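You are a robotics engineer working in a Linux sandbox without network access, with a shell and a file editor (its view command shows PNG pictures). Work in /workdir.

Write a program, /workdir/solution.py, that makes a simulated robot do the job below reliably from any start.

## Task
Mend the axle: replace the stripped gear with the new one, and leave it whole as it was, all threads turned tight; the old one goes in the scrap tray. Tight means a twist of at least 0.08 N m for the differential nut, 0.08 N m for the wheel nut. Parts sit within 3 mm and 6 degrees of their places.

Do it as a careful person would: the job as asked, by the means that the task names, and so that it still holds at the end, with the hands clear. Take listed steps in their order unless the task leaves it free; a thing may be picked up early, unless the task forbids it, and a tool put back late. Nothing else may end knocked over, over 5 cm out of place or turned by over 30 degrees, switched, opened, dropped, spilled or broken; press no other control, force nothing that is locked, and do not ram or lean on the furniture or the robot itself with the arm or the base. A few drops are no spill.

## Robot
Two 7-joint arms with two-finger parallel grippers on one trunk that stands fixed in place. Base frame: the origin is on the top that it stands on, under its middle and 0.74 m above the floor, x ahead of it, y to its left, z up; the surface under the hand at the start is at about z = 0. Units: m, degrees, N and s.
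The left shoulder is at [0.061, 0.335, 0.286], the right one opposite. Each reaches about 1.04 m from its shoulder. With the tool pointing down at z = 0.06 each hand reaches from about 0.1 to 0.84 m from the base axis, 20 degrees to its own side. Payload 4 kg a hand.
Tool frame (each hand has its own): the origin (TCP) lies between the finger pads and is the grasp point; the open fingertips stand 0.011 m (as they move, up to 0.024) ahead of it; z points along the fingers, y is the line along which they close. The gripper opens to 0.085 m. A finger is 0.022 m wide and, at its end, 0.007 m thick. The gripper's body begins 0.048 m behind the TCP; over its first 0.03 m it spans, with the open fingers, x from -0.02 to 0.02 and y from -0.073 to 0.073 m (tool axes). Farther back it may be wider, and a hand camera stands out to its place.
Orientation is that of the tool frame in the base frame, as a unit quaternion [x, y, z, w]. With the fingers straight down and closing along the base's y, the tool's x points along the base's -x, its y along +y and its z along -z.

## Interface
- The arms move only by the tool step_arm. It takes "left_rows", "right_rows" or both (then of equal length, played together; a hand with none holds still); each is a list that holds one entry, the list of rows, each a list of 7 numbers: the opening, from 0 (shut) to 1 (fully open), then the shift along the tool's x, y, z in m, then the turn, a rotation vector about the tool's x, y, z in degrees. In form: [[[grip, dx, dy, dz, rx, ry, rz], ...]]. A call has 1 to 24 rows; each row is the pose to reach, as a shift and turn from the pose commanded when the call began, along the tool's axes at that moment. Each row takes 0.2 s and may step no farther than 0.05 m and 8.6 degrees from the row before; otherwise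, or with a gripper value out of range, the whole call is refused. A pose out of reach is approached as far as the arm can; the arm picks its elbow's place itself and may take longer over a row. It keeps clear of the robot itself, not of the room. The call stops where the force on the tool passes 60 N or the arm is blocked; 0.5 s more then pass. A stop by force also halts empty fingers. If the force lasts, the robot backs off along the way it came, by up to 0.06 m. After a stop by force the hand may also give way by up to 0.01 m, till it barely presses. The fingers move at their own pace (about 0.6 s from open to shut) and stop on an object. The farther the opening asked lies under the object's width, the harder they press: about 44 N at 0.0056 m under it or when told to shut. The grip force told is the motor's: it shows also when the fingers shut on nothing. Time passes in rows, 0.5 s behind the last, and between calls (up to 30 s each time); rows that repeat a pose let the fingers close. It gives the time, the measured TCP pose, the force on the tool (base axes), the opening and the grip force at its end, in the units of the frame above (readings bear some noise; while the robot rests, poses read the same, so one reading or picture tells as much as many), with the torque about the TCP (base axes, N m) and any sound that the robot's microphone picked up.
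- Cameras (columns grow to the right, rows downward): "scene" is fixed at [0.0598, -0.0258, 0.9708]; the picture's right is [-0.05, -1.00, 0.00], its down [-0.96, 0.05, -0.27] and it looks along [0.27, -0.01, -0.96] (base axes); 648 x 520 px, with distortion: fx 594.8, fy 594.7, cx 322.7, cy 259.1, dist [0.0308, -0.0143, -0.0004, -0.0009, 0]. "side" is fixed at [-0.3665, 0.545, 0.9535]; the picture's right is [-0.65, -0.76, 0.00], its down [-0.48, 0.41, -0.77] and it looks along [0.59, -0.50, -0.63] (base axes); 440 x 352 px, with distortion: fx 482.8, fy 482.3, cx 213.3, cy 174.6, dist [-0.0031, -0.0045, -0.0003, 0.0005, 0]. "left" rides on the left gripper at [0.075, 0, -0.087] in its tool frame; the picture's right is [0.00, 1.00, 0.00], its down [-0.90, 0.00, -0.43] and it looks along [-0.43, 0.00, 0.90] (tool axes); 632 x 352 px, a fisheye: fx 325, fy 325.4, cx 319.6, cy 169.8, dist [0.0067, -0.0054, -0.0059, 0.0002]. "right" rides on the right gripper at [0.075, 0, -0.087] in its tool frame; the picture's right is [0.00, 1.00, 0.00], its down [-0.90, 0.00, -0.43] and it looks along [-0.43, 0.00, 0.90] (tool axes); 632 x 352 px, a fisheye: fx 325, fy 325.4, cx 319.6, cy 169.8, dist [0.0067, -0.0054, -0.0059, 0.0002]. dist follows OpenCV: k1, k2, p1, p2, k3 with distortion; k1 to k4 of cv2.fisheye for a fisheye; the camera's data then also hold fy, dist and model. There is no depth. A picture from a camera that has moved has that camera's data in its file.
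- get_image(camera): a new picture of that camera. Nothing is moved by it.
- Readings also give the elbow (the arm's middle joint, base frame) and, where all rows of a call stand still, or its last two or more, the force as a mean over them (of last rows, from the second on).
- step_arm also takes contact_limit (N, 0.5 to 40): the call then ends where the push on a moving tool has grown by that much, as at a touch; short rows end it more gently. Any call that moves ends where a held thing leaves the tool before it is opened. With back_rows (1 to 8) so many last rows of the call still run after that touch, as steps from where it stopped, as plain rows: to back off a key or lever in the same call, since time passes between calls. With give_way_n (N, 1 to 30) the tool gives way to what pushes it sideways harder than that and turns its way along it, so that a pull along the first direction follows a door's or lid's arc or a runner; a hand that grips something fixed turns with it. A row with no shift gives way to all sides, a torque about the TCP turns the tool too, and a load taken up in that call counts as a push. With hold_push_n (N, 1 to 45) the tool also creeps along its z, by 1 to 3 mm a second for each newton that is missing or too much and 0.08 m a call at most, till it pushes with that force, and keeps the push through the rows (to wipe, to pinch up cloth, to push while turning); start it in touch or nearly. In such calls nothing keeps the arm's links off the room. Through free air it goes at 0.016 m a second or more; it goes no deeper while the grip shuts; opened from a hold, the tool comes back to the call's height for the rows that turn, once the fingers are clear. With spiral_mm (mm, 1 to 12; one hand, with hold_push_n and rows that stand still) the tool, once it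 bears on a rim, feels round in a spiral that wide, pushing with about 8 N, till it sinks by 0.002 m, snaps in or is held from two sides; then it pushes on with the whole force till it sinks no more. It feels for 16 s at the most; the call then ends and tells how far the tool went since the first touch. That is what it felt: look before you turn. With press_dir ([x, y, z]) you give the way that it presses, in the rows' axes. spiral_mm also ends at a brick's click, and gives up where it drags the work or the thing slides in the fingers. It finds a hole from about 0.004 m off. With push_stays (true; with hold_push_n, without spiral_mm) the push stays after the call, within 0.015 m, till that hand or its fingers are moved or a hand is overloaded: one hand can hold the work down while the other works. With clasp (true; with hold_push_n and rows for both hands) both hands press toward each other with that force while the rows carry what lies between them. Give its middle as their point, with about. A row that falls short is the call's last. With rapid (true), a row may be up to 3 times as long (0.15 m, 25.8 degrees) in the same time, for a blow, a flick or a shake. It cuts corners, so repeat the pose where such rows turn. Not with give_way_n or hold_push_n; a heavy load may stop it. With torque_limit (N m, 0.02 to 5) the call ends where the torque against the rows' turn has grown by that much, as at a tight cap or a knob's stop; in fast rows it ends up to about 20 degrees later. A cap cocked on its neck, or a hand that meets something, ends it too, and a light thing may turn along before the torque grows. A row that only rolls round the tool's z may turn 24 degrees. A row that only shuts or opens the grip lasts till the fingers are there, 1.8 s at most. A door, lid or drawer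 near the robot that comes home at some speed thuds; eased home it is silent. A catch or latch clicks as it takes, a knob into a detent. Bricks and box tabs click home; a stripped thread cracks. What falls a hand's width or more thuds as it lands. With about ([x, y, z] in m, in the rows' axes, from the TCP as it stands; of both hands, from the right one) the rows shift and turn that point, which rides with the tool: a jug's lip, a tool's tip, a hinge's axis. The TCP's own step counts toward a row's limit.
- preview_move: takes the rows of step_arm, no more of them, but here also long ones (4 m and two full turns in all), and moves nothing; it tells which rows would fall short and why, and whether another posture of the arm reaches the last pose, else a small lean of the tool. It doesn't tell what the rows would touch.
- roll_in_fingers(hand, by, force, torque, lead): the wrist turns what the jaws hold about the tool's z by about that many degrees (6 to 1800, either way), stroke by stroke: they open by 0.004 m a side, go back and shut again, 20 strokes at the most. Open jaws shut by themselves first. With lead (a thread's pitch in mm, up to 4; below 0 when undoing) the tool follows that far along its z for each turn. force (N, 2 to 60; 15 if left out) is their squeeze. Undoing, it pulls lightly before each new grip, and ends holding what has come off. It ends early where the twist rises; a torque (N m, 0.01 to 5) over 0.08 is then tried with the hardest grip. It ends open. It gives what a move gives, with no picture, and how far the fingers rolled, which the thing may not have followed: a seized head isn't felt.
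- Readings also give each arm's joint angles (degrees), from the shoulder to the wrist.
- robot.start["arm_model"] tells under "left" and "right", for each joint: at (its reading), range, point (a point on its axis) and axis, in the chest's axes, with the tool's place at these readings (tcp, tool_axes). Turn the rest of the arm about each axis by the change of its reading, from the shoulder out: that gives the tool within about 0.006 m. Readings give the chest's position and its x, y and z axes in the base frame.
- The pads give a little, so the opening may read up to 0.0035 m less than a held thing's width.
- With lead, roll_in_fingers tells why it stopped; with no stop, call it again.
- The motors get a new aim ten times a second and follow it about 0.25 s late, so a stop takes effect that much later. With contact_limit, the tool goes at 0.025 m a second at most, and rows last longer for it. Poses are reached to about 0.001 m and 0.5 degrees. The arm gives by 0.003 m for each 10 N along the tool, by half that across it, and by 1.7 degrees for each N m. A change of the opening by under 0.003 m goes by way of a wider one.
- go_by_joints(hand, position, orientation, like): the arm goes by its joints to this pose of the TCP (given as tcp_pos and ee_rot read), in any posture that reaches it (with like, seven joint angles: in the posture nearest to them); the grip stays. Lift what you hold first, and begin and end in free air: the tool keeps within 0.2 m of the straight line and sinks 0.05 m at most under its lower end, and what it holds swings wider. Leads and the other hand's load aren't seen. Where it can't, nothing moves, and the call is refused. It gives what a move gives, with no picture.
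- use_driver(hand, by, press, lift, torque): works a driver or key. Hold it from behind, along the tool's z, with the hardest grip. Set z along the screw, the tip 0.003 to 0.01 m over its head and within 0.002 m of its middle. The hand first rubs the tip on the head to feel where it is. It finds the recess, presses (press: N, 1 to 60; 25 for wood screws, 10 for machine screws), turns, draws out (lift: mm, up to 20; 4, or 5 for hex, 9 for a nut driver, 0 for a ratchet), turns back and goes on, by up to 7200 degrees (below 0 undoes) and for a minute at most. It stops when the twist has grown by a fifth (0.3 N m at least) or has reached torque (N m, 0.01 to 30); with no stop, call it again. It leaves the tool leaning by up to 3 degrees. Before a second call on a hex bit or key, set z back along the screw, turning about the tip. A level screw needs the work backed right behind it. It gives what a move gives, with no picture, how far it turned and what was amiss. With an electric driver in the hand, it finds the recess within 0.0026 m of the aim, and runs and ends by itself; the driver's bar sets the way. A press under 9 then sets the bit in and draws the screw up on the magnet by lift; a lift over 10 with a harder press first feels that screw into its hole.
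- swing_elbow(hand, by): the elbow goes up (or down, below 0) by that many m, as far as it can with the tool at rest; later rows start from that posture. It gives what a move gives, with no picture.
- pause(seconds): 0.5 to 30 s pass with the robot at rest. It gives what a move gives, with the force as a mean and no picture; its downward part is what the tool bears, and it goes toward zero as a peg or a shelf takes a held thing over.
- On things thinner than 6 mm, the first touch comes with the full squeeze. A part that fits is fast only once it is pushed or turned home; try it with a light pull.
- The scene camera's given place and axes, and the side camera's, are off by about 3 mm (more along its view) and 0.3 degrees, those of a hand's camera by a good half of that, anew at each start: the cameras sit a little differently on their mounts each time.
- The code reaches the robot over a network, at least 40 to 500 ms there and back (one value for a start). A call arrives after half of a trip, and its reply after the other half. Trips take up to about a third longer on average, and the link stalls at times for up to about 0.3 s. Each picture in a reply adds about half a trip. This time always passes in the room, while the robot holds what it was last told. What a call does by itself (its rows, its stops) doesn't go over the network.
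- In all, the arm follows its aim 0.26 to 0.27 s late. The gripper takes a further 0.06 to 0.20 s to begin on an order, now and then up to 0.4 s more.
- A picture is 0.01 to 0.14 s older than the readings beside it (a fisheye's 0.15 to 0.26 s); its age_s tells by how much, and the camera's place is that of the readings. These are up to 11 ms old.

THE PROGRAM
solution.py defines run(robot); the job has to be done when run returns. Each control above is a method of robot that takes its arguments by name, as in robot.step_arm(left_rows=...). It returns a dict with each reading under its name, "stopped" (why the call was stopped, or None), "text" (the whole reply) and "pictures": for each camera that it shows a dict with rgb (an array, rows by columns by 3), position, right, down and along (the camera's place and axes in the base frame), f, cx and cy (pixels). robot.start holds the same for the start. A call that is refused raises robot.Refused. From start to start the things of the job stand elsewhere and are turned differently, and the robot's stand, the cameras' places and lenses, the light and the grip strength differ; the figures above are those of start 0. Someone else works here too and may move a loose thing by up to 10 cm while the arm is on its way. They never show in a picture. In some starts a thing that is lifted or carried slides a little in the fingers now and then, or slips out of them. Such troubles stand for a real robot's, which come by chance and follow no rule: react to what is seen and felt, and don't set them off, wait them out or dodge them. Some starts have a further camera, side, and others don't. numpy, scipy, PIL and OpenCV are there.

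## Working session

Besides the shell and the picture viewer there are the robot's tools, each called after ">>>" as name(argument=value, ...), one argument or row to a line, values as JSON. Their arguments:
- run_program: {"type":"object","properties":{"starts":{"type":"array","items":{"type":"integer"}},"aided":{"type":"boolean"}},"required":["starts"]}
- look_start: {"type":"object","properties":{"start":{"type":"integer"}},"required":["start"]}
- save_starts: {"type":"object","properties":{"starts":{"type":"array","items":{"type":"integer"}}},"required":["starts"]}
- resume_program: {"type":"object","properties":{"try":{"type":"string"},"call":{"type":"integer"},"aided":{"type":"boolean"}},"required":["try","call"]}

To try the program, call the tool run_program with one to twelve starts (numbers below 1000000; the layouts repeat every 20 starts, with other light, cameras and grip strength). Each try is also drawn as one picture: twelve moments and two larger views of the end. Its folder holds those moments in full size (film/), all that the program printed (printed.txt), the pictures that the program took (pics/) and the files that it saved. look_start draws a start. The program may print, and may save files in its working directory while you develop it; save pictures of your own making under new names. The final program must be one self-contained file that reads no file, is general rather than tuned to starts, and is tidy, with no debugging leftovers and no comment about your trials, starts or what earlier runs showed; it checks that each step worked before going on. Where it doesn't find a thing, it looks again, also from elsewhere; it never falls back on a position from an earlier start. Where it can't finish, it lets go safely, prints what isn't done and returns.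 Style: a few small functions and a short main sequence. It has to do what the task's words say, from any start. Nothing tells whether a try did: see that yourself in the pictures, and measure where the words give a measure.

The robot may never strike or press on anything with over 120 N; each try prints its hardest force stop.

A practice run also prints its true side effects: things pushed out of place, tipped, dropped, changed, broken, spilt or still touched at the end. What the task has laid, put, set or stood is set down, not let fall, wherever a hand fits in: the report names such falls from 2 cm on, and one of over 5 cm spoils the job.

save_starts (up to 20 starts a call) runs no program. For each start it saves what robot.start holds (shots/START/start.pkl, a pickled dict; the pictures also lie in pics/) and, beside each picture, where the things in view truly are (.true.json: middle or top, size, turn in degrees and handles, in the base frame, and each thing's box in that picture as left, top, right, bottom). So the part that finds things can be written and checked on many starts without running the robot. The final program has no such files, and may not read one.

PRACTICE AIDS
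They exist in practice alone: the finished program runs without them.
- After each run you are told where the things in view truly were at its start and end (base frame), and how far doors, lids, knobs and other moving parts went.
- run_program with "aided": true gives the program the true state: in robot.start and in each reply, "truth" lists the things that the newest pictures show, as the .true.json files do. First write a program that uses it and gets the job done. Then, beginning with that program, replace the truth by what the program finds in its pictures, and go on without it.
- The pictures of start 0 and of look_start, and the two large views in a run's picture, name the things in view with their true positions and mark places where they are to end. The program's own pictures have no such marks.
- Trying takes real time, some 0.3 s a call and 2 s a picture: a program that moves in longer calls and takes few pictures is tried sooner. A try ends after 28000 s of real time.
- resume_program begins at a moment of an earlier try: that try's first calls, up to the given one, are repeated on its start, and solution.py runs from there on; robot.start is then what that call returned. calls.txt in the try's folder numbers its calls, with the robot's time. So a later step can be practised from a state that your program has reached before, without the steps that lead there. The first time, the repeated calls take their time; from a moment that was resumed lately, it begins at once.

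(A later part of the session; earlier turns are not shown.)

>>> run_program(
  starts=[146,147,148,149,150,151,152,153,154,155,156,157],
  aided=true,
)

```text
start 146: the program ran to its end; ended at 627 s after 350 calls; force stops 0; side effects: none; picture: runs/034_start146/film.png
truly, at the start (base frame, m): new gear middle [0.248, 0.205, 0.019], turned -90.0 degrees; foam wheel middle [0.233, 0.04, 0.086], turned -90.0 degrees; wheel nut middle [0.233, 0.04, 0.115], turned -90.0 degrees; stripped gear middle [0.233, 0.04, 0.056], turned -90.0 degrees; scrap tray top [0.225, -0.096, 0.006], turned 94.0 degrees; leaflet middle [0.541, 0.03, 0.133], turned -88.0 degrees; drive cup middle [0.333, 0.47, 0.015], turned -90.0 degrees; scrap tray middle [0.225, -0.096, 0.013], turned -86.0 degrees; small bearing carrier middle [0.26, 0.43, 0.008], turned -90.0 degrees; belt pulley middle [0.333, 0.535, 0.009], turned -90.0 degrees; small bearing carrier middle [0.26, 0.485, 0.008], turned -90.0 degrees; large bearing carrier middle [0.268, 0.54, 0.008], turned -90.0 degrees; leaflet middle [0.538, 0.66, 0.133], turned -90.0 degrees; upper gear case middle [0.178, 0.459, 0.013], turned -90.0 degrees
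truly, at the end (base frame, m): new gear middle [0.248, 0.205, 0.019], turned -90.0 degrees; differential hub middle [0.324, 0.189, 0.01], turned -89.0 degrees; thrust bearing middle [0.35, -0.067, 0.005], turned -165.0 degrees; differential spring middle [0.383, 0.153, 0.054], turned 0.0 degrees; foam wheel middle [0.377, 0.166, 0.024], turned -83.0 degrees; differential nut middle [0.385, -0.103, 0.007], turned 101.0 degrees; wheel nut middle [0.321, 0.248, 0.008], turned -146.0 degrees; stripped gear middle [0.233, 0.04, 0.056], turned -90.0 degrees; scrap tray top [0.225, -0.096, 0.006], turned 94.0 degrees; leaflet middle [0.541, 0.03, 0.133], turned -88.0 degrees; scrap tray middle [0.225, -0.096, 0.013], turned -86.0 degrees; small bearing carrier middle [0.26, 0.43, 0.008], turned -90.0 degrees; upper gear case middle [0.178, 0.459, 0.013], turned -90.0 degrees; drive cup middle [0.333, 0.47, 0.015], turned -90.0 degrees; small bearing carrier middle [0.26, 0.485, 0.008], turned -90.0 degrees
STUCK differential nut Dropped()
STUCK spring Stuck('the spring is nowhere to be seen')
STUCK spring Stuck('the spring is nowhere to be seen')

start 147: the program ran to its end; ended at 617 s after 358 calls; force stops 0; side effects: none; picture: runs/034_start147/film.png
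truly, at the start (base frame, m): new gear middle [0.248, 0.205, 0.019], turned -90.0 degrees; foam wheel middle [0.233, 0.04, 0.086], turned -90.0 degrees; wheel nut middle [0.233, 0.04, 0.115], turned -90.0 degrees; stripped gear middle [0.233, 0.04, 0.056], turned -90.0 degrees; scrap tray top [0.227, -0.165, 0.006], turned 108.0 degrees; leaflet middle [0.538, 0.072, 0.133], turned -90.0 degrees; scrap tray middle [0.227, -0.165, 0.013], turned -72.0 degrees; drive cup middle [0.333, 0.47, 0.015], turned -90.0 degrees; small bearing carrier middle [0.26, 0.43, 0.008], turned -90.0 degrees
truly, at the end (base frame, m): new gear middle [0.248, 0.205, 0.019], turned -90.0 degrees; differential hub middle [0.323, -0.11, 0.01], turned -91.0 degrees; thrust bearing middle [0.324, 0.245, 0.005], turned 179.0 degrees; differential spring middle [0.368, 0.158, 0.008], turned -85.0 degrees; foam wheel middle [0.323, -0.024, 0.024], turned -90.0 degrees; differential nut middle [0.328, 0.222, 0.007], turned -102.0 degrees; wheel nut middle [0.374, 0.108, 0.008], turned -52.0 degrees; stripped gear middle [0.233, 0.04, 0.056], turned -90.0 degrees; scrap tray top [0.227, -0.165, 0.006], turned 108.0 degrees; leaflet middle [0.538, 0.072, 0.133], turned -90.0 degrees; small bearing carrier middle [0.26, 0.43, 0.008], turned -90.0 degrees; drive cup middle [0.333, 0.47, 0.015], turned -90.0 degrees; small bearing carrier middle [0.26, 0.485, 0.008], turned -90.0 degrees; upper gear case middle [0.178, 0.459, 0.013], turned -90.0 degrees; scrap tray middle [0.227, -0.165, 0.013], turned -72.0 degrees

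start 148: the program crashed; ended at 414 s after 177 calls; force stops 0; side effects: axle hub is still touched; picture: runs/034_start148/film.png
truly, at the start (base frame, m): new gear middle [0.298, 0.155, 0.019], turned -90.0 degrees; foam wheel middle [0.283, -0.01, 0.086], turned -90.0 degrees; wheel nut middle [0.283, -0.01, 0.115], turned -90.0 degrees; stripped gear middle [0.283, -0.01, 0.056], turned -90.0 degrees; scrap tray top [0.37, -0.134, 0.006], turned 79.0 degrees; leaflet middle [0.601, -0.026, 0.133], turned -89.0 degrees; scrap tray middle [0.37, -0.134, 0.013], turned -101.0 degrees; small bearing carrier middle [0.31, 0.38, 0.008], turned -90.0 degrees
truly, at the end (base frame, m): new gear middle [0.298, 0.155, 0.019], turned -90.0 degrees; differential hub middle [0.374, -0.239, 0.147], turned -90.0 degrees; thrust bearing middle [0.407, 0.146, 0.005], turned -89.0 degrees; differential spring middle [0.385, 0.198, 0.008], turned -96.0 degrees; foam wheel middle [0.374, 0.06, 0.024], turned -90.0 degrees; differential nut middle [0.408, -0.025, 0.007], turned -168.0 degrees; wheel nut middle [0.373, -0.01, 0.008], turned -169.0 degrees; stripped gear middle [0.283, -0.01, 0.056], turned -90.0 degrees; scrap tray top [0.37, -0.134, 0.006], turned 79.0 degrees; scrap tray middle [0.37, -0.134, 0.013], turned -101.0 degrees; leaflet middle [0.601, -0.026, 0.133], turned -89.0 degrees
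Traceback (most recent call last):
  File "solution.py", line 952, in run
    _run(_Spy(robot))
    ~~~~^^^^^^^^^^^^^
  File "solution.py", line 1010, in _run
    bring(bench, part, park)
    ~~~~~^^^^^^^^^^^^^^^^^^^
  File "solution.py", line 928, in w
    r = f(*a, **k)
  File "solution.py", line 837, in bring
    if held_well and deliver(bench, part):
                     ~~~~~~~^^^^^^^^^^^^^
  File "solution.py", line 928, in w
    r = f(*a, **k)
  File "solution.py", line 731, in park
    raise Stuck(f'there is no bare place for the {part.name}')
<run_path>.Stuck: there is no bare place for the hub

start 149: the program ran to its end; ended at 739 s after 439 calls; force stops 0; side effects: none; picture: runs/034_start149/film.png
truly, at the start (base frame, m): new gear middle [0.348, 0.205, 0.019], turned -90.0 degrees; foam wheel middle [0.333, 0.04, 0.086], turned -90.0 degrees; wheel nut middle [0.333, 0.04, 0.115], turned -90.0 degrees; stripped gear middle [0.333, 0.04, 0.056], turned -90.0 degrees; scrap tray top [0.419, -0.063, 0.006], turned 73.0 degrees; small bearing carrier middle [0.36, 0.43, 0.008], turned -90.0 degrees; drive cup middle [0.433, 0.47, 0.015], turned -90.0 degrees; upper gear case middle [0.278, 0.459, 0.013], turned -90.0 degrees; small bearing carrier middle [0.36, 0.485, 0.008], turned -90.0 degrees; leaflet middle [0.639, 0.068, 0.133], turned -93.0 degrees; scrap tray middle [0.419, -0.063, 0.013], turned -107.0 degrees; belt pulley middle [0.433, 0.535, 0.009], turned -90.0 degrees; large bearing carrier middle [0.368, 0.54, 0.008], turned -90.0 degrees
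truly, at the end (base frame, m): new gear middle [0.348, 0.205, 0.019], turned -90.0 degrees; differential hub middle [0.424, 0.249, 0.01], turned -90.0 degrees; thrust bearing middle [0.471, 0.251, 0.01], turned -173.0 degrees; differential spring middle [0.423, 0.301, 0.008], turned -13.0 degrees; foam wheel middle [0.423, 0.113, 0.024], turned -90.0 degrees; differential nut middle [0.483, 0.221, 0.012], turned -110.0 degrees; wheel nut middle [0.484, 0.239, 0.008], turned -84.0 degrees; stripped gear middle [0.333, 0.04, 0.056], turned -90.0 degrees; scrap tray top [0.419, -0.063, 0.006], turned 73.0 degrees; small bearing carrier middle [0.36, 0.43, 0.008], turned -90.0 degrees; drive cup middle [0.433, 0.47, 0.015], turned -90.0 degrees; small bearing carrier middle [0.36, 0.485, 0.008], turned -90.0 degrees; upper gear case middle [0.278, 0.459, 0.013], turned -90.0 degrees; belt pulley middle [0.433, 0.535, 0.009], turned -90.0 degrees; large bearing carrier middle [0.368, 0.54, 0.008], turned -90.0 degrees; leaflet middle [0.639, 0.068, 0.133], turned -93.0 degrees

start 150: the program ran to its end; ended at 678 s after 368 calls; force stops 0; side effects: axle spring is still touched; picture: runs/034_start150/film.png
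truly, at the start (base frame, m): new gear middle [0.298, 0.155, 0.019], turned -90.0 degrees; foam wheel middle [0.283, -0.01, 0.086], turned -90.0 degrees; wheel nut middle [0.283, -0.01, 0.115], turned -90.0 degrees; stripped gear middle [0.283, -0.01, 0.056], turned -90.0 degrees; scrap tray top [0.405, -0.161, 0.006], turned 97.0 degrees; scrap tray middle [0.405, -0.161, 0.013], turned -83.0 degrees; leaflet middle [0.6, -0.025, 0.133], turned -90.0 degrees; small bearing carrier middle [0.31, 0.38, 0.008], turned -90.0 degrees; drive cup middle [0.383, 0.42, 0.015], turned -90.0 degrees; small bearing carrier middle [0.31, 0.435, 0.008], turned -90.0 degrees; upper gear case middle [0.228, 0.409, 0.013], turned -90.0 degrees; belt pulley middle [0.383, 0.485, 0.009], turned -90.0 degrees
truly, at the end (base frame, m): new gear middle [0.298, 0.155, 0.019], turned -90.0 degrees; differential hub middle [0.373, 0.194, 0.01], turned -90.0 degrees; thrust bearing middle [0.415, 0.145, 0.005], turned -136.0 degrees; differential spring middle [0.373, 0.25, 0.15], turned -179.0 degrees; foam wheel middle [0.373, 0.054, 0.024], turned -90.0 degrees; differential nut middle [0.427, 0.226, 0.007], turned -100.0 degrees; wheel nut middle [0.373, 0.253, 0.008], turned -146.0 degrees; stripped gear middle [0.283, -0.01, 0.056], turned -90.0 degrees; scrap tray top [0.405, -0.161, 0.006], turned 97.0 degrees; small bearing carrier middle [0.31, 0.38, 0.008], turned -90.0 degrees; drive cup middle [0.383, 0.42, 0.015], turned -90.0 degrees; small bearing carrier middle [0.31, 0.435, 0.008], turned -90.0 degrees; upper gear case middle [0.228, 0.409, 0.013], turned -90.0 degrees; belt pulley middle [0.383, 0.485, 0.009], turned -90.0 degrees; large bearing carrier middle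 [0.318, 0.49, 0.008], turned -90.0 degrees; leaflet middle [0.6, -0.025, 0.133], turned -90.0 degrees
STUCK spring Stuck('there is no free place for the spring')
The hand could not withdraw: Stuck('there is no free place for the spring')
STUCK thrust bearing Stuck('there is no free place for the thrust bearing')
The hand could not withdraw: Stuck('there is no free place for the thrust bearing')
STUCK spring Stuck('there is no free place for the spring')
The hand could not withdraw: Stuck('there is no free place for the spring')
The hand could not withdraw: Stuck('there is no free place for the spring')

start 151: the program ran to its end; ended at 810 s after 397 calls; force stops 0; side effects: none; picture: runs/034_start151/film.png
truly, at the start (base frame, m): new gear middle [0.298, 0.155, 0.019], turned -90.0 degrees; foam wheel middle [0.283, -0.01, 0.086], turned -90.0 degrees; wheel nut middle [0.283, -0.01, 0.115], turned -90.0 degrees; stripped gear middle [0.283, -0.01, 0.056], turned -90.0 degrees; scrap tray top [0.293, -0.194, 0.006], turned 65.0 degrees; leaflet middle [0.592, -0.034, 0.133], turned -92.0 degrees; scrap tray middle [0.293, -0.194, 0.013], turned -115.0 degrees; small bearing carrier middle [0.31, 0.38, 0.008], turned -90.0 degrees; drive cup middle [0.383, 0.42, 0.015], turned -90.0 degrees
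truly, at the end (base frame, m): new gear middle [0.298, 0.155, 0.019], turned -90.0 degrees; differential hub middle [0.374, 0.145, 0.01], turned -90.0 degrees; thrust bearing middle [0.422, 0.143, 0.005], turned 170.0 degrees; differential spring middle [0.373, 0.198, 0.008], turned -100.0 degrees; foam wheel middle [0.372, 0.055, 0.024], turned -90.0 degrees; differential nut middle [0.434, 0.116, 0.007], turned -102.0 degrees; wheel nut middle [0.424, -0.136, 0.008], turned -146.0 degrees; stripped gear middle [0.283, -0.01, 0.056], turned -90.0 degrees; scrap tray top [0.293, -0.194, 0.006], turned 65.0 degrees; small bearing carrier middle [0.31, 0.38, 0.008], turned -90.0 degrees; drive cup middle [0.383, 0.42, 0.015], turned -90.0 degrees; small bearing carrier middle [0.31, 0.435, 0.008], turned -90.0 degrees; upper gear case middle [0.228, 0.409, 0.013], turned -90.0 degrees; leaflet middle [0.592, -0.034, 0.133], turned -92.0 degrees; belt pulley middle [0.383, 0.485, 0.009], turned -90.0 degrees; large bearing carrier middle [0.318, 0.49, 0.008], turned -90.0 degrees

start 152: the program ran to its end; ended at 611 s after 324 calls; force stops 0; side effects: none; picture: runs/034_start152/film.png
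truly, at the start (base frame, m): new gear middle [0.248, 0.205, 0.019], turned -90.0 degrees; foam wheel middle [0.233, 0.04, 0.086], turned -90.0 degrees; wheel nut middle [0.233, 0.04, 0.115], turned -90.0 degrees; stripped gear middle [0.233, 0.04, 0.056], turned -90.0 degrees; scrap tray top [0.289, -0.168, 0.006], turned 55.0 degrees; leaflet middle [0.537, 0.038, 0.133], turned -91.0 degrees; scrap tray middle [0.289, -0.168, 0.013], turned -125.0 degrees; drive cup middle [0.333, 0.47, 0.015], turned -90.0 degrees; small bearing carrier middle [0.26, 0.43, 0.008], turned -90.0 degrees; small bearing carrier middle [0.26, 0.485, 0.008], turned -90.0 degrees; belt pulley middle [0.333, 0.535, 0.009], turned -90.0 degrees; upper gear case middle [0.178, 0.459, 0.013], turned -90.0 degrees
truly, at the end (base frame, m): new gear middle [0.248, 0.205, 0.019], turned -90.0 degrees; differential hub middle [0.325, 0.195, 0.01], turned -90.0 degrees; thrust bearing middle [0.378, 0.188, 0.005], turned -174.0 degrees; differential spring middle [0.364, -0.094, 0.008], turned -13.0 degrees; foam wheel middle [0.323, 0.104, 0.024], turned -96.0 degrees; differential nut middle [0.383, 0.167, 0.007], turned -101.0 degrees; wheel nut middle [0.323, 0.255, 0.008], turned 83.0 degrees; stripped gear middle [0.233, 0.04, 0.056], turned -90.0 degrees; scrap tray top [0.289, -0.168, 0.006], turned 55.0 degrees; leaflet middle [0.537, 0.038, 0.133], turned -91.0 degrees; scrap tray middle [0.289, -0.168, 0.013], turned -125.0 degrees

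start 153: the program ran to its end; ended at 750 s after 436 calls; force stops 0; side effects: none; picture: runs/034_start153/film.png
truly, at the start (base frame, m): new gear middle [0.297, 0.155, 0.019], turned -86.0 degrees; foam wheel middle [0.283, -0.01, 0.086], turned -90.0 degrees; wheel nut middle [0.283, -0.01, 0.115], turned -90.0 degrees; stripped gear middle [0.283, -0.01, 0.056], turned -90.0 degrees; scrap tray top [0.289, -0.14, 0.006], turned 97.0 degrees; leaflet middle [0.594, -0.034, 0.133], turned -91.0 degrees; scrap tray middle [0.289, -0.14, 0.013], turned -83.0 degrees; small bearing carrier middle [0.31, 0.38, 0.008], turned -90.0 degrees
truly, at the end (base frame, m): new gear middle [0.297, 0.155, 0.019], turned -86.0 degrees; differential hub middle [0.373, 0.14, 0.01], turned -89.0 degrees; thrust bearing middle [0.431, 0.089, 0.005], turned -168.0 degrees; differential spring middle [0.398, -0.171, 0.008], turned 115.0 degrees; foam wheel middle [0.374, 0.054, 0.024], turned -90.0 degrees; differential nut middle [0.373, 0.194, 0.007], turned -102.0 degrees; wheel nut middle [0.409, -0.079, 0.008], turned -123.0 degrees; stripped gear middle [0.283, -0.01, 0.056], turned -90.0 degrees; scrap tray top [0.289, -0.14, 0.006], turned 97.0 degrees; scrap tray middle [0.289, -0.14, 0.013], turned -83.0 degrees; leaflet middle [0.594, -0.034, 0.133], turned -91.0 degrees

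start 154: the program ran to its end; ended at 596 s after 325 calls; force stops 0; side effects: none; picture: runs/034_start154/film.png
truly, at the start (base frame, m): new gear middle [0.248, 0.155, 0.019], turned -90.0 degrees; foam wheel middle [0.233, -0.01, 0.086], turned -90.0 degrees; wheel nut middle [0.233, -0.01, 0.115], turned -90.0 degrees; stripped gear middle [0.233, -0.01, 0.056], turned -90.0 degrees; scrap tray top [0.264, -0.157, 0.006], turned 52.0 degrees; leaflet middle [0.54, -0.047, 0.133], turned -93.0 degrees; scrap tray middle [0.264, -0.157, 0.013], turned -128.0 degrees; drive cup middle [0.333, 0.42, 0.015], turned -90.0 degrees; small bearing carrier middle [0.26, 0.38, 0.008], turned -90.0 degrees
truly, at the end (base frame, m): new gear middle [0.248, 0.155, 0.019], turned -90.0 degrees; differential hub middle [0.323, 0.15, 0.01], turned -89.0 degrees; thrust bearing middle [0.374, 0.142, 0.005], turned -152.0 degrees; differential spring middle [0.378, 0.188, 0.008], turned -172.0 degrees; foam wheel middle [0.324, 0.06, 0.024], turned -90.0 degrees; differential nut middle [0.388, -0.144, 0.007], turned -33.0 degrees; wheel nut middle [0.325, 0.209, 0.008], turned -127.0 degrees; stripped gear middle [0.233, -0.01, 0.056], turned -90.0 degrees; scrap tray top [0.264, -0.157, 0.006], turned 52.0 degrees; leaflet middle [0.54, -0.047, 0.133], turned -93.0 degrees; small bearing carrier middle [0.26, 0.38, 0.008], turned -90.0 degrees; drive cup middle [0.333, 0.42, 0.015], turned -90.0 degrees; small bearing carrier middle [0.26, 0.435, 0.008], turned -90.0 degrees; upper gear case middle [0.178, 0.409, 0.013], turned -90.0 degrees; belt pulley middle [0.333, 0.485, 0.009], turned -90.0 degrees; large bearing carrier middle [0.268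, 0.49, 0.008], turned -90.0 degrees

start 155: the program ran to its end; ended at 639 s after 320 calls; force stops 0; side effects: none; picture: runs/034_start155/film.png
truly, at the start (base frame, m): new gear middle [0.198, 0.205, 0.019], turned -90.0 degrees; foam wheel middle [0.183, 0.04, 0.086], turned -90.0 degrees; wheel nut middle [0.183, 0.04, 0.115], turned -90.0 degrees; stripped gear middle [0.183, 0.04, 0.056], turned -90.0 degrees; scrap tray top [0.194, -0.109, 0.006], turned 106.0 degrees; leaflet middle [0.491, 0.003, 0.133], turned -88.0 degrees; leaflet middle [0.489, 0.66, 0.133], turned -90.0 degrees; drive cup middle [0.283, 0.47, 0.015], turned -90.0 degrees; belt pulley middle [0.283, 0.535, 0.009], turned -90.0 degrees; small bearing carrier middle [0.21, 0.43, 0.008], turned -90.0 degrees; small bearing carrier middle [0.21, 0.485, 0.008], turned -90.0 degrees; large bearing carrier middle [0.218, 0.54, 0.008], turned -90.0 degrees
truly, at the end (base frame, m): new gear middle [0.198, 0.205, 0.019], turned -90.0 degrees; differential hub middle [0.313, -0.035, 0.01], turned -93.0 degrees; thrust bearing middle [0.306, 0.031, 0.005], turned -92.0 degrees; differential spring middle [0.321, 0.266, 0.008], turned -80.0 degrees; foam wheel middle [0.272, 0.104, 0.024], turned -90.0 degrees; differential nut middle [0.307, 0.22, 0.007], turned -101.0 degrees; wheel nut middle [0.302, -0.151, 0.008], turned -147.0 degrees; stripped gear middle [0.183, 0.04, 0.056], turned -90.0 degrees; scrap tray top [0.194, -0.109, 0.006], turned 106.0 degrees; drive cup middle [0.283, 0.47, 0.015], turned -90.0 degrees; small bearing carrier middle [0.21, 0.43, 0.008], turned -90.0 degrees; small bearing carrier middle [0.21, 0.485, 0.008], turned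 -90.0 degrees; leaflet middle [0.491, 0.003, 0.133], turned -88.0 degrees; upper gear case middle [0.128, 0.459, 0.013], turned -90.0 degrees; belt pulley middle [0.283, 0.535, 0.009], turned -90.0 degrees; large bearing carrier middle [0.218, 0.54, 0.008], turned -90.0 degrees
STUCK thrust bearing Stuck('there is no free place for the thrust bearing')
The hand could not withdraw: Stuck('there is no free place for the thrust bearing')

start 156: the program ran to its end; ended at 785 s after 446 calls; force stops 0; side effects: none; picture: runs/034_start156/film.png
truly, at the start (base frame, m): new gear middle [0.248, 0.205, 0.019], turned -90.0 degrees; foam wheel middle [0.233, 0.04, 0.086], turned -90.0 degrees; wheel nut middle [0.233, 0.04, 0.115], turned -90.0 degrees; stripped gear middle [0.233, 0.04, 0.056], turned -90.0 degrees; scrap tray top [0.273, -0.1, 0.006], turned 56.0 degrees; leaflet middle [0.541, 0.062, 0.133], turned -88.0 degrees; drive cup middle [0.333, 0.47, 0.015], turned -90.0 degrees; small bearing carrier middle [0.26, 0.43, 0.008], turned -90.0 degrees; scrap tray middle [0.273, -0.1, 0.013], turned -124.0 degrees; small bearing carrier middle [0.26, 0.485, 0.008], turned -90.0 degrees; upper gear case middle [0.178, 0.459, 0.013], turned -90.0 degrees; belt pulley middle [0.333, 0.535, 0.009], turned -90.0 degrees; large bearing carrier middle [0.268, 0.54, 0.008], turned -90.0 degrees
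truly, at the end (base frame, m): new gear middle [0.248, 0.205, 0.019], turned -90.0 degrees; differential hub middle [0.325, 0.194, 0.01], turned -90.0 degrees; thrust bearing middle [0.377, 0.193, 0.005], turned -177.0 degrees; differential spring middle [0.388, -0.084, 0.008], turned -30.0 degrees; foam wheel middle [0.323, 0.109, 0.024], turned -90.0 degrees; differential nut middle [0.323, 0.25, 0.007], turned -102.0 degrees; wheel nut middle [0.383, 0.174, 0.008], turned 101.0 degrees; stripped gear middle [0.233, 0.04, 0.056], turned -90.0 degrees; scrap tray top [0.273, -0.1, 0.006], turned 56.0 degrees; leaflet middle [0.541, 0.062, 0.133], turned -88.0 degrees; scrap tray middle [0.273, -0.1, 0.013], turned -124.0 degrees

start 157: the program ran to its end; ended at 588 s after 317 calls; force stops 0; side effects: none; picture: runs/034_start157/film.png
truly, at the start (base frame, m): new gear middle [0.298, 0.155, 0.019], turned -90.0 degrees; foam wheel middle [0.283, -0.01, 0.086], turned -90.0 degrees; wheel nut middle [0.283, -0.01, 0.115], turned -90.0 degrees; stripped gear middle [0.283, -0.01, 0.056], turned -90.0 degrees; scrap tray top [0.412, -0.153, 0.006], turned 89.0 degrees; scrap tray middle [0.412, -0.153, 0.013], turned -91.0 degrees; leaflet middle [0.597, 0.061, 0.133], turned -92.0 degrees
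truly, at the end (base frame, m): new gear middle [0.298, 0.155, 0.019], turned -90.0 degrees; differential hub middle [0.374, 0.2, 0.01], turned -90.0 degrees; thrust bearing middle [0.416, 0.154, 0.005], turned -93.0 degrees; differential spring middle [0.438, 0.179, 0.008], turned -133.0 degrees; foam wheel middle [0.372, 0.06, 0.024], turned -90.0 degrees; differential nut middle [0.452, -0.035, 0.007], turned 179.0 degrees; wheel nut middle [0.393, 0.254, 0.008], turned -126.0 degrees; stripped gear middle [0.283, -0.01, 0.056], turned -90.0 degrees; scrap tray top [0.412, -0.153, 0.006], turned 89.0 degrees; leaflet middle [0.597, 0.061, 0.133], turned -92.0 degrees; small bearing carrier middle [0.31, 0.38, 0.008], turned -90.0 degrees; drive cup middle [0.383, 0.42, 0.015], turned -90.0 degrees; small bearing carrier middle [0.31, 0.435, 0.008], turned -90.0 degrees; upper gear case middle [0.228, 0.409, 0.013], turned -90.0 degrees; belt pulley middle [0.383, 0.485, 0.009], turned -90.0 degrees; large bearing carrier middle [0.318, 0.49, 0.008], turned -90.0 degrees
STUCK differential nut Stuck('there is no free place for the differential nut')
The hand could not withdraw: Stuck('there is no free place for the differential nut')
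STUCK thrust bearing Stuck('there is no free place for the thrust bearing')
The hand could not withdraw: Stuck('there is no free place for the thrust bearing')
```

```bash
cd /workdir; for d in runs/034*; do echo "== $d"; grep -h '##' $d/log.txt | sed 's/^ *## //' | tr '\n' '|' | sed 's/|TIPPED/\n  TIPPED/g'; echo; done
```

```text
== runs/034_start146
TIPPED spring 180
  TIPPED wheel nut 180
  TIPPED spring 180|STUCK differential nut Dropped()
  TIPPED spring 90|STUCK spring Stuck('the spring is nowhere to be seen')
  TIPPED thrust bearing 0|STUCK spring Stuck('the spring is nowhere to be seen')|
== runs/034_start147
TIPPED spring 180
  TIPPED wheel nut 180
  TIPPED spring 0
  TIPPED differential nut 180
  TIPPED spring 180
  TIPPED thrust bearing 0
  TIPPED spring 0|
== runs/034_start148

== runs/034_start149
TIPPED spring 90|LAID spring [-88.  99.  10.] 90 -81.0|RESULT spring tilt None calls 60
  TIPPED wheel nut None
  TIPPED spring 0
  TIPPED differential nut 137
  TIPPED spring 180
  TIPPED thrust bearing 45
  TIPPED spring 0|
== runs/034_start150
TIPPED spring 180
  TIPPED wheel nut 180
  TIPPED spring 0
  TIPPED differential nut 180|STUCK spring Stuck('there is no free place for the spring')|STUCK thrust bearing Stuck('there is no free place for the thrust bearing')
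  TIPPED spring 90|LAID spring [  30. -122.   10.] 90 -115.0|STUCK spring Stuck('there is no free place for the spring')|
== runs/034_start151
TIPPED spring 90|LAID spring [ -60. -107.   10.] 90 109.0|RESULT spring tilt 180 calls 60
  TIPPED wheel nut 180
  TIPPED spring 0
  TIPPED differential nut 180
  TIPPED spring 180
  TIPPED thrust bearing 0
  TIPPED spring 0|
== runs/034_start152
TIPPED spring 180
  TIPPED wheel nut 180
  TIPPED spring 0
  TIPPED differential nut 180
  TIPPED spring 180
  TIPPED thrust bearing 0
  TIPPED spring 0|
== runs/034_start153
TIPPED spring 180
  TIPPED wheel nut 90|LAID wheel nut [-7. 73. 12.] 90 -13.0|RESULT wheel nut tilt 0 calls 53
  TIPPED spring 0
  TIPPED differential nut 180
  TIPPED spring 180
  TIPPED thrust bearing 0
  TIPPED spring 0|
== runs/034_start154
TIPPED spring 180
  TIPPED wheel nut 180
  TIPPED spring 0
  TIPPED differential nut 180
  TIPPED spring 180
  TIPPED thrust bearing 0
  TIPPED spring 0|
== runs/034_start155
TIPPED spring 180
  TIPPED wheel nut 180
  TIPPED spring 0
  TIPPED differential nut 180
  TIPPED spring 180|STUCK thrust bearing Stuck('there is no free place for the thrust bearing')
  TIPPED spring 0|
== runs/034_start156
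TIPPED spring 180
  TIPPED wheel nut 180
  TIPPED spring 90|LAID spring [-16.  80.  10.] 90 -154.0|RESULT spring tilt 0 calls 65
  TIPPED differential nut 180
  TIPPED spring 180
  TIPPED thrust bearing 0
  TIPPED spring 0|
== runs/034_start157
TIPPED spring 180
  TIPPED wheel nut 180
  TIPPED spring 0|STUCK differential nut Stuck('there is no free place for the differential nut')
  TIPPED spring 180|STUCK thrust bearing Stuck('there is no free place for the thrust bearing')
  TIPPED spring 0|
```

```bash
cd /workdir; cat dev/s.sh; grep -n -v ' fit ' runs/034_start148/log.txt | tail -50 | cut -c1-200
```

```text
#!/bin/bash
# s.sh rundir from to : compact log
awk -v a=$2 -v b=$3 '{ if ($1 ~ /^[0-9]+$/) n=$1; if (n>=a && n<=b) print }' /workdir/runs/$1/log.txt | sed -E 's/ J\[[^]]*\] ey[-0-9.]*//; s/\(left hand\)|\(right hand\)//; s/  +/ /g' | cut -c1-${4:-150}
264:156 t361 fetch/take_off/grip/go L [282.6  -9.   89.7] yaw180 tl[0. 0.] F[0.2, -0.1, 0.4] Mz-0.01 g39.9/0 J[67, 30, 14, 112, -12, 38, -44] ey0.13  
265:157 t362 fetch/take_off/grip/reach/go L [282.7 -10.2  90. ] yaw180 tl[-0.  -0.1] F[0.1, 0.3, -0.1] Mz0.02 g39.9/0 J[67, 30, 14, 112, -12, 38, -44] ey0.13  
266:158 t364 fetch/take_off/grip/set_gap L [282.7 -10.1  89.8] yaw180 tl[-0.  -0.1] F[-0.1, 0.8, -0.9] Mz-0.02 g21.9/27 J[67, 30, 14, 112, -12, 38, -44] ey0.13  
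267:159 t365 fetch/take_off/lift_off/rise/go L [283.2 -10.   94.7] yaw180 tl[-0.  -0.1] F[-0.2, 0.2, -0.2] Mz-0.01 g21.9/27 J[67, 30, 14, 111, -11, 39, -44] ey0.13  
268:160 t369 fetch/take_off/lift_off/go L [282.6 -10.3 156. ] yaw180 tl[-0.  -0.1] F[1.0, -0.8, -0.3] Mz0.03 g21.9/27 J[68, 23, 16, 107, -8, 49, -47] ey0.17  
269:161 t369 park/travel/rise/go L [282.7  -9.8 168.1] yaw180 tl[-0.  -0.1] F[0.2, 1.1, -0.1] Mz-0.03 g21.9/27 J[68, 22, 16, 106, -8, 51, -48] ey0.18  
270:162 t373 park/travel/go L [372.2 200.7 168.2] yaw-180 tl[-0.   0.2] F[0.0, -0.3, -0.6] Mz-0.03 g21.9/27 J[41, 15, 23, 118, -8, 47, -13] ey0.25  
271:163 t373 park/look PIC left hub
272:        T differential hub [0.373, 0.201, 0.146] yaw -89.0 tilt 0 [0.138, 0.154]
275:   !! confirm missed hub
281:164 t379 park/travel/go L [ 372.8 -239.8  168.7] yaw-180 tl[-0.1 -0.1] F[0.7, 0.8, -0.1] Mz-0.03 g21.9/27 J[67, 54, 17, 46, -14, 80, -54] ey0.02  
282:165 t379 park/look PIC left hub
283:        T differential hub [0.373, -0.24, 0.147] yaw -89.0 tilt 0 [0.139, 0.155]
285:   !! confirm missed hub
296:   !! confirm missed hub
298:   !! confirm missed hub
304:166 t384 park/travel/go L [372.3 150.2 168.2] yaw-180 tl[-0.   0.3] F[0.4, -0.1, -0.2] Mz-0.01 g21.9/28 J[47, 18, 22, 114, -8, 49, -20] ey0.23  
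305:167 t384 park/look PIC left hub
306:        T differential hub [0.373, 0.15, 0.146] yaw -89.0 tilt 0 [0.138, 0.154]
308:   !! confirm missed hub
320:   !! confirm missed hub
321:168 t390 park/travel/go L [ 373.7 -238.7  168.6] yaw-180 tl[-0.1 -0.1] F[-0.4, -0.3, -0.1] Mz0.02 g21.9/27 J[67, 54, 17, 46, -14, 80, -54] ey0.02  
322:169 t390 park/look PIC left hub
323:        T differential hub [0.374, -0.239, 0.146] yaw -89.0 tilt 0 [0.138, 0.155]
325:   !! confirm missed hub
335:   !! confirm missed hub
337:   !! confirm missed hub
343:170 t396 park/travel/go L [373.9 150.7 168.6] yaw-180 tl[-0.1 -0.1] F[-0.3, 0.8, -0.4] Mz0.02 g21.9/27 J[45, 17, 20, 114, -8, 48, -20] ey0.24  
344:171 t396 park/look PIC left hub
345:        T differential hub [0.374, 0.151, 0.147] yaw -89.0 tilt 0 [0.139, 0.155]
347:   !! confirm missed hub
356:   !! confirm missed hub
363:   !! confirm missed hub
364:172 t402 park/travel/go L [ 373.1 -240.1  167.8] yaw-180 tl[-0.1 -0.1] F[0.1, -0.6, -0.4] Mz-0.05 g21.9/27 J[67, 54, 17, 46, -14, 80, -54] ey0.01  
365:173 t402 park/look PIC left hub
366:        T differential hub [0.373, -0.24, 0.146] yaw -89.0 tilt 0 [0.138, 0.154]
368:   !! confirm missed hub
379:   !! confirm missed hub
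381:   !! confirm missed hub
387:174 t408 park/travel/go L [373.7 151.7 168.3] yaw180 tl[-0.1  0.2] F[-0.4, 0.4, -1.3] Mz-0.03 g21.9/27 J[46, 17, 21, 114, -8, 49, -20] ey0.24  
388:175 t408 park/look PIC left hub
389:        T differential hub [0.374, 0.151, 0.147] yaw -90.0 tilt 0 [0.139, 0.155]
391:   !! confirm missed hub
403:   !! confirm missed hub
404:176 t414 park/travel/go L [ 373.6 -239.5  168.4] yaw180 tl[-0.1 -0.2] F[-0.1, 0.2, -0.6] Mz0.01 g21.9/27 J[67, 54, 17, 46, -14, 80, -53] ey0.02  
405:177 t414 park/look PIC left hub
406:        T differential hub [0.374, -0.239, 0.147] yaw -90.0 tilt 0 [0.138, 0.155]
408:   !! confirm missed hub
418:   !! confirm missed hub
420:   !! confirm missed hub
```

```bash
cd /workdir; sed -n 270,345p runs/034_start148/log.txt | cut -c1-170
```

```text
162 t373 park/travel/go L [372.2 200.7 168.2] yaw-180 tl[-0.   0.2] F[0.0, -0.3, -0.6] Mz-0.03 g21.9/27 J[41, 15, 23, 118, -8, 47, -13] ey0.25  
163 t373 park/look PIC left hub
        T differential hub [0.373, 0.201, 0.146] yaw -89.0 tilt 0 [0.138, 0.154]
        fit thrust bearing [407.6 146.    2. ] by [0.5 0.  0. ] edge 0.60 colour 0.81
        fit spring [375. 147.   2.] by [ 2.  -3.5  0. ] edge 0.09 colour 0.02
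   !! confirm missed hub
        fit spring [385.8 198.8   2. ] by [-1.2  0.4  0. ] edge 0.37 colour 0.92
        fit differential nut [408.6 -24.7   2. ] by [ 1.  -0.3  0. ] edge 0.52 colour 0.91
        fit wheel [374.5  60.5   2. ] by [ 0.9 -0.1  0. ] edge 0.83 colour 0.91
        fit wheel nut [373.7  -9.6   2. ] by [ 0.6 -0.3  0. ] edge 0.64 colour 0.92
        fit new gear [297.7 155.5  15. ] by [ 0.8 -1.7  0. ] edge 0.36 colour 0.89
164 t379 park/travel/go L [ 372.8 -239.8  168.7] yaw-180 tl[-0.1 -0.1] F[0.7, 0.8, -0.1] Mz-0.03 g21.9/27 J[67, 54, 17, 46, -14, 80, -54] ey0.02  
165 t379 park/look PIC left hub
        T differential hub [0.373, -0.24, 0.147] yaw -89.0 tilt 0 [0.139, 0.155]
        fit thrust bearing [406.2 142.4   2. ] by [-0.9 -3.6  0. ] edge 0.00 colour 0.05
   !! confirm missed hub
        fit thrust bearing [311.6 -51.9   2. ] by [-0.4 -2.8  0. ] edge 0.23 colour 0.60
        fit thrust bearing [305.7 -11.1   2. ] by [-4.8  3.6  0. ] edge 0.30 colour 0.58
        fit thrust bearing [295.3  29.9   2. ] by [-3.2  1.1  0. ] edge 0.07 colour 0.56
        fit thrust bearing [316.2  28.8   2. ] by [ 4.2 -0.1  0. ] edge 0.09 colour 0.53
        fit thrust bearing [506.7  48.7   2. ] by [-4.8  4.8  0. ] edge 0.09 colour 0.74
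        fit thrust bearing [508.7  63.8   2. ] by [-2.8  3.4  0. ] edge 0.14 colour 0.85
        fit thrust bearing [512.4  99.1   2. ] by [ 0.9 -4.8  0. ] edge 0.11 colour 0.97
        fit thrust bearing [292.2 149.5   2. ] by [-3.3 -0.9  0. ] edge 0.29 colour 0.82
        fit thrust bearing [306.1 178.6   2. ] by [-1.4 -4.8  0. ] edge 0.08 colour 0.86
        fit spring [382.2 195.2   2. ] by [-3.6 -3.6  0. ] edge 0.00 colour 0.02
   !! confirm missed hub
        fit differential nut [407.6 -23.5   2. ] by [0.  0.9 0. ] edge 0.47 colour 0.12
   !! confirm missed hub
        fit differential nut [407.8 -24.8   2. ] by [-1.7  4.8  0. ] edge 0.43 colour 0.13
        fit differential nut [407.6 -23.6   2. ] by [-1.9  6.   0. ] edge 0.47 colour 0.12
        fit wheel [373.3  61.6   2. ] by [-0.3  1.   0. ] edge 0.81 colour 0.31
        fit wheel nut [372.5  -8.3   2. ] by [-0.6  1.   0. ] edge 0.51 colour 0.34
        fit new gear [297.2 156.2  15. ] by [ 0.3 -0.9  0. ] edge 0.29 colour 0.83
166 t384 park/travel/go L [372.3 150.2 168.2] yaw-180 tl[-0.   0.3] F[0.4, -0.1, -0.2] Mz-0.01 g21.9/28 J[47, 18, 22, 114, -8, 49, -20] ey0.23  
167 t384 park/look PIC left hub
        T differential hub [0.373, 0.15, 0.146] yaw -89.0 tilt 0 [0.138, 0.154]
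        fit thrust bearing [295.8 151.2   2. ] by [3.6 1.7 0. ] edge 0.20 colour 0.00
   !! confirm missed hub
        fit thrust bearing [ 510.  -165.7    2. ] by [-1.5  3.4  0. ] edge 0.14 colour 0.68
        fit thrust bearing [ 509.8 -128.9    2. ] by [-1.7 -4.8  0. ] edge 0.00 colour 0.43
        fit thrust bearing [294. -47.   2.] by [-4.5 -0.9  0. ] edge 0.15 colour 0.59
        fit thrust bearing [316.9 -48.6   2. ] by [ 3.4 -2.5  0. ] edge 0.16 colour 0.47
        fit thrust bearing [316.5  30.3   2. ] by [ 4.5 -0.1  0. ] edge 0.11 colour 0.46
        fit thrust bearing [407.5 146.3   2. ] by [-0.5  0.4  0. ] edge 0.57 colour 0.89
        fit spring [385.7 199.1   2. ] by [-0.1  0.3  0. ] edge 0.38 colour 0.29
        fit differential nut [408.6 -24.3   2. ] by [0.9 0.1 0. ] edge 0.46 colour 0.97
        fit wheel [374.3  60.7   2. ] by [0.8 0.2 0. ] edge 0.84 colour 0.97
        fit wheel nut [373.6  -9.2   2. ] by [0.5 0.2 0. ] edge 0.66 colour 0.98
        fit new gear [297.2 154.7  15. ] by [ 0.3 -2.5  0. ] edge 0.24 colour 0.13
   !! confirm missed hub
168 t390 park/travel/go L [ 373.7 -238.7  168.6] yaw-180 tl[-0.1 -0.1] F[-0.4, -0.3, -0.1] Mz0.02 g21.9/27 J[67, 54, 17, 46, -14, 80, -54] ey0.02  
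169 t390 park/look PIC left hub
        T differential hub [0.374, -0.239, 0.146] yaw -89.0 tilt 0 [0.138, 0.155]
        fit thrust bearing [404.7 142.7   2. ] by [-2.7 -3.6  0. ] edge 0.00 colour 0.08
   !! confirm missed hub
        fit thrust bearing [312.5 -52.1   2. ] by [ 0.5 -3.   0. ] edge 0.23 colour 0.57
        fit thrust bearing [306.3 -11.7   2. ] by [-4.2  2.9  0. ] edge 0.29 colour 0.62
        fit thrust bearing [295.7  29.9   2. ] by [-2.8  1.   0. ] edge 0.07 colour 0.56
        fit thrust bearing [316.4  30.7   2. ] by [4.4 1.9 0. ] edge 0.09 colour 0.45
        fit thrust bearing [507.8  45.7   2. ] by [-3.7  4.8  0. ] edge 0.07 colour 0.69
        fit thrust bearing [512.4  99.1   2. ] by [ 0.9 -4.8  0. ] edge 0.12 colour 0.98
        fit thrust bearing [292.2 148.3   2. ] by [-4.8 -2.   0. ] edge 0.28 colour 0.79
        fit thrust bearing [306.5 178.6   2. ] by [-2.5 -4.8  0. ] edge 0.06 colour 0.86
        fit spring [382.2 195.2   2. ] by [-3.6 -3.6  0. ] edge 0.00 colour 0.02
   !! confirm missed hub
        fit differential nut [408.  -23.7   2. ] by [0.4 0.7 0. ] edge 0.46 colour 0.11
   !! confirm missed hub
        fit differential nut [408.2 -24.8   2. ] by [-1.3  4.8  0. ] edge 0.44 colour 0.12
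        fit differential nut [408.  -23.8   2. ] by [-1.5  5.8  0. ] edge 0.46 colour 0.11
        fit wheel [373.9  61.3   2. ] by [0.3 0.7 0. ] edge 0.80 colour 0.32
        fit wheel nut [373.   -8.7   2. ] by [-0.1  0.6  0. ] edge 0.50 colour 0.35
        fit new gear [297.8 156.1  15. ] by [ 0.9 -1.1  0. ] edge 0.29 colour 0.87
170 t396 park/travel/go L [373.9 150.7 168.6] yaw-180 tl[-0.1 -0.1] F[-0.3, 0.8, -0.4] Mz0.02 g21.9/27 J[45, 17, 20, 114, -8, 48, -20] ey0.24  
171 t396 park/look PIC left hub
        T differential hub [0.374, 0.151, 0.147] yaw -89.0 tilt 0 [0.139, 0.155]
```

```bash
cd /workdir; cat dev/lib.py dev/mont.py dev/data.py; diff dev/v2/vision.py dev/vision.py; ls runs/034_start148 runs/034_start148/pics | head -80
```

```text
from data import *
exec(open('/workdir/dev/motion.py').read() + open('/workdir/dev/parts.py').read() + open('/workdir/dev/vision.py').read())
np.set_printoptions(suppress=True, precision=2, linewidth=200)
TRUE = {HUB: 'differential hub', SPRING: 'differential spring', WHEEL: 'foam wheel'}
ALL = [OLD_GEAR, NEW_GEAR] + STACK
NAME = {p: TRUE.get(p, p.name) for p in ALL}
BY = {v: k for k, v in NAME.items()}; BY.update({p.name: p for p in ALL})
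def foot(t): return np.array([*t['centre'][:2], t['foot_top_z'][0]])
import sys, cv2, numpy as np, glob, os
# usage: mont.py out cols scale crop(x0,y0,x1,y1|-) files...
out, cols, sc, crop = sys.argv[1], int(sys.argv[2]), float(sys.argv[3]), sys.argv[4]
ims = []
for f in sys.argv[5:]:
    im = cv2.imread(f)
    if im is None: continue
    if im.shape[:2] == (352, 632): im = im[::-1, ::-1]
    if crop != '-':
        x0, y0, x1, y1 = map(int, crop.split(',')); im = im[y0:y1, x0:x1]
    im = cv2.resize(im, None, fx=sc, fy=sc, interpolation=cv2.INTER_CUBIC if sc > 1 else cv2.INTER_AREA)
    g = float(os.environ.get('GAMMA', 1))
    if g != 1: im = (255 * (im / 255.) ** g).astype(np.uint8)
    cv2.putText(im, os.path.basename(f)[:-4], (3, 14), 0, 0.5, (0, 255, 255), 1)
    ims.append(im)
h = max(i.shape[0] for i in ims); w = max(i.shape[1] for i in ims)
ims = [cv2.copyMakeBorder(i, 0, h - i.shape[0], 0, w - i.shape[1], 0) for i in ims]
while len(ims) % cols: ims.append(np.zeros_like(ims[0]))
cv2.imwrite(out, np.vstack([np.hstack(ims[i:i + cols]) for i in range(0, len(ims), cols)]))
import glob, pickle, numpy as np, cv2, os
def load(pattern='runs/01[4-6]*', tag=None):
    for d in sorted(glob.glob('/workdir/' + pattern)):
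        idx = d + '/index.pkl'
        if not os.path.exists(idx):
            pickle.dump([(f, pickle.load(open(f, 'rb'))['tag']) for f in sorted(glob.glob(d + '/p[0-9]*.pkl'))], open(idx, 'wb'))
        for f, t in pickle.load(open(idx, 'rb')):
            if tag is None or (tag(t) if callable(tag) else t.startswith(tag)):
                p = pickle.load(open(f, 'rb')); p['file'] = f; p['run'] = os.path.basename(d); p['id'] = p['run'].split('start')[1] + ':' + os.path.basename(f)[1:-4]
                yield p
def true(p, name):
    return next((t for t in p['truth'] or [] if t['name'] == name and 'centre' in t), None)
def sheet(ims, cols, out='/tmp/m.png', labels=None):
    ims = [np.ascontiguousarray(i) for i in ims]
    if labels:
        for i, l in zip(ims, labels): cv2.putText(i, str(l), (2, 11), 0, 0.4, (255, 255, 0), 1)
    h = max(i.shape[0] for i in ims); w = max(i.shape[1] for i in ims)
    ims = [cv2.copyMakeBorder(i, 0, h - i.shape[0], 0, w - i.shape[1], 0) for i in ims]
    while len(ims) % cols: ims.append(np.zeros_like(ims[0]))
    cv2.imwrite(out, np.vstack([np.hstack(ims[i:i + cols]) for i in range(0, len(ims), cols)])[:, :, ::-1])
63c63
< def outline(view, part, place):
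---
> def outline(view, part, place, pose):
65c65
<     points, tangents = [], []
---
>     points, tangents, axis = [], [], pose.apply(UP)
67,68c67,68
<         outward = ring(count)
<         rim = place + outward * radius + UP * height
---
>         outward = pose.apply(ring(count))
>         rim = place + outward * radius + axis * height
71c71
<         tangents.append(np.cross(UP, outward[shown]))
---
>         tangents.append(np.cross(axis, outward[shown]))
75c75
< def fit(view, part, place, ways):
---
> def fit(view, part, place, ways, pose=UPRIGHT):
77c77
<     points, tangents = outline(view, part, place)
---
>     points, tangents = outline(view, part, place, pose)
85,87c85,102
<     radius = part.rims[0][0]
<     face = place + best + UP * part.height + ring(48)[None] * max(0.78 * radius, radius - 0.0035)
<     return place + best, np.percentile(edges[:-BORE_POINTS], 25), view.likeness(face, part.tint).mean()
---
>     radius, height = part.rims[0][0], part.height * (1 if pose is UPRIGHT else 0.5)
>     face = place + best + pose.apply(UP * height + ring(48) * max(0.78 * radius, radius - 0.0035))
>     return place + best, np.percentile(edges[:-BORE_POINTS], 25), view.likeness(face[None], part.tint).mean()
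> 
> 
> def find_lying(view, part, place):
>     """Where the part is and the yaw of its axis, if it lies on its side about here rather than stands."""
>     if not part.reversible:
>         return None
>     _, edge, colour = fit(view, part, place, FLAT * 0.005)
>     best, found, (dx, dy) = max(1.1 * edge * colour, 0.17), None, (view.eye - place)[:2]
>     for yaw in np.degrees(np.arctan2(dy, dx)) + np.arange(-90, 90, 12):
>         pose = Rot.from_euler('ZY', [yaw, 90], degrees=True)
>         end = UP * part.radius - pose.apply(UP) * part.height / 2
>         seen, edge, colour = fit(view, part, place + end, FLAT * 0.006, pose)
>         if edge > 0.26 and edge * colour > best:
>             best, found = edge * colour, (seen - end, yaw)
>     return found
104c119
<     peaks = (match == cv2.dilate(match, np.ones((9, 9)))) & (match > 0.47)
---
>     peaks = (match == cv2.dilate(match, np.ones((9, 9)))) & (match > (0.3 if part.reversible else 0.47))
115c130
<     """The best match of the part standing on one of these levels; what shows in line with a post is left out."""
---
>     """The best match of the part standing, else lying, on one of these levels; what shows in line with a post is left out."""
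117c132,133
<     matches = [fit(view, part, place, FLAT * 0.004) for place in places if not any(in_line(view, place, post) for post in posts)]
---
>     places = [place for place in places if not any(in_line(view, place, post) for post in posts)]
>     matches = [fit(view, part, place, FLAT * 0.004) for place in places]
119c135,137
<     return max(matches, key=lambda match: match[0])[1] if matches else None
---
>     if matches:
>         return max(matches, key=lambda match: match[0])[1]
>     return next((lying[0] for lying in (find_lying(view, part, place) for place in places) if lying), None)
runs/034_start148:
calls.txt
film
film.png
log.txt
p007.pkl
p010.pkl
p013.pkl
p020.pkl
p023.pkl
p026.pkl
p028.pkl
p031.pkl
p056.pkl
p061.pkl
p064.pkl
p074.pkl
p079.pkl
p083.pkl
p107.pkl
p112.pkl
p115.pkl
p127.pkl
p132.pkl
p135.pkl
p145.pkl
p150.pkl
p153.pkl
p163.pkl
p165.pkl
p167.pkl
p169.pkl
p171.pkl
p173.pkl
p175.pkl
p177.pkl
pics
printed.txt
solution.py

runs/034_start148/pics:
000_left.json
000_left.png
000_right.json
000_right.png
000_scene.json
000_scene.png
000_side.json
000_side.png
009_right.json
009_right.png
013_right.json
013_right.png
016_right.json
016_right.png
026_left.json
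026_left.png
030_left.json
030_left.png
034_left.json
034_left.png
036_left.json
036_left.png
040_left.json
040_left.png
075_left.json
075_left.png
081_left.json
081_left.png
085_left.json
085_left.png
096_left.json
096_left.png
102_left.json
102_left.png
106_left.json
106_left.png
136_left.json
136_left.png
141_left.json
```

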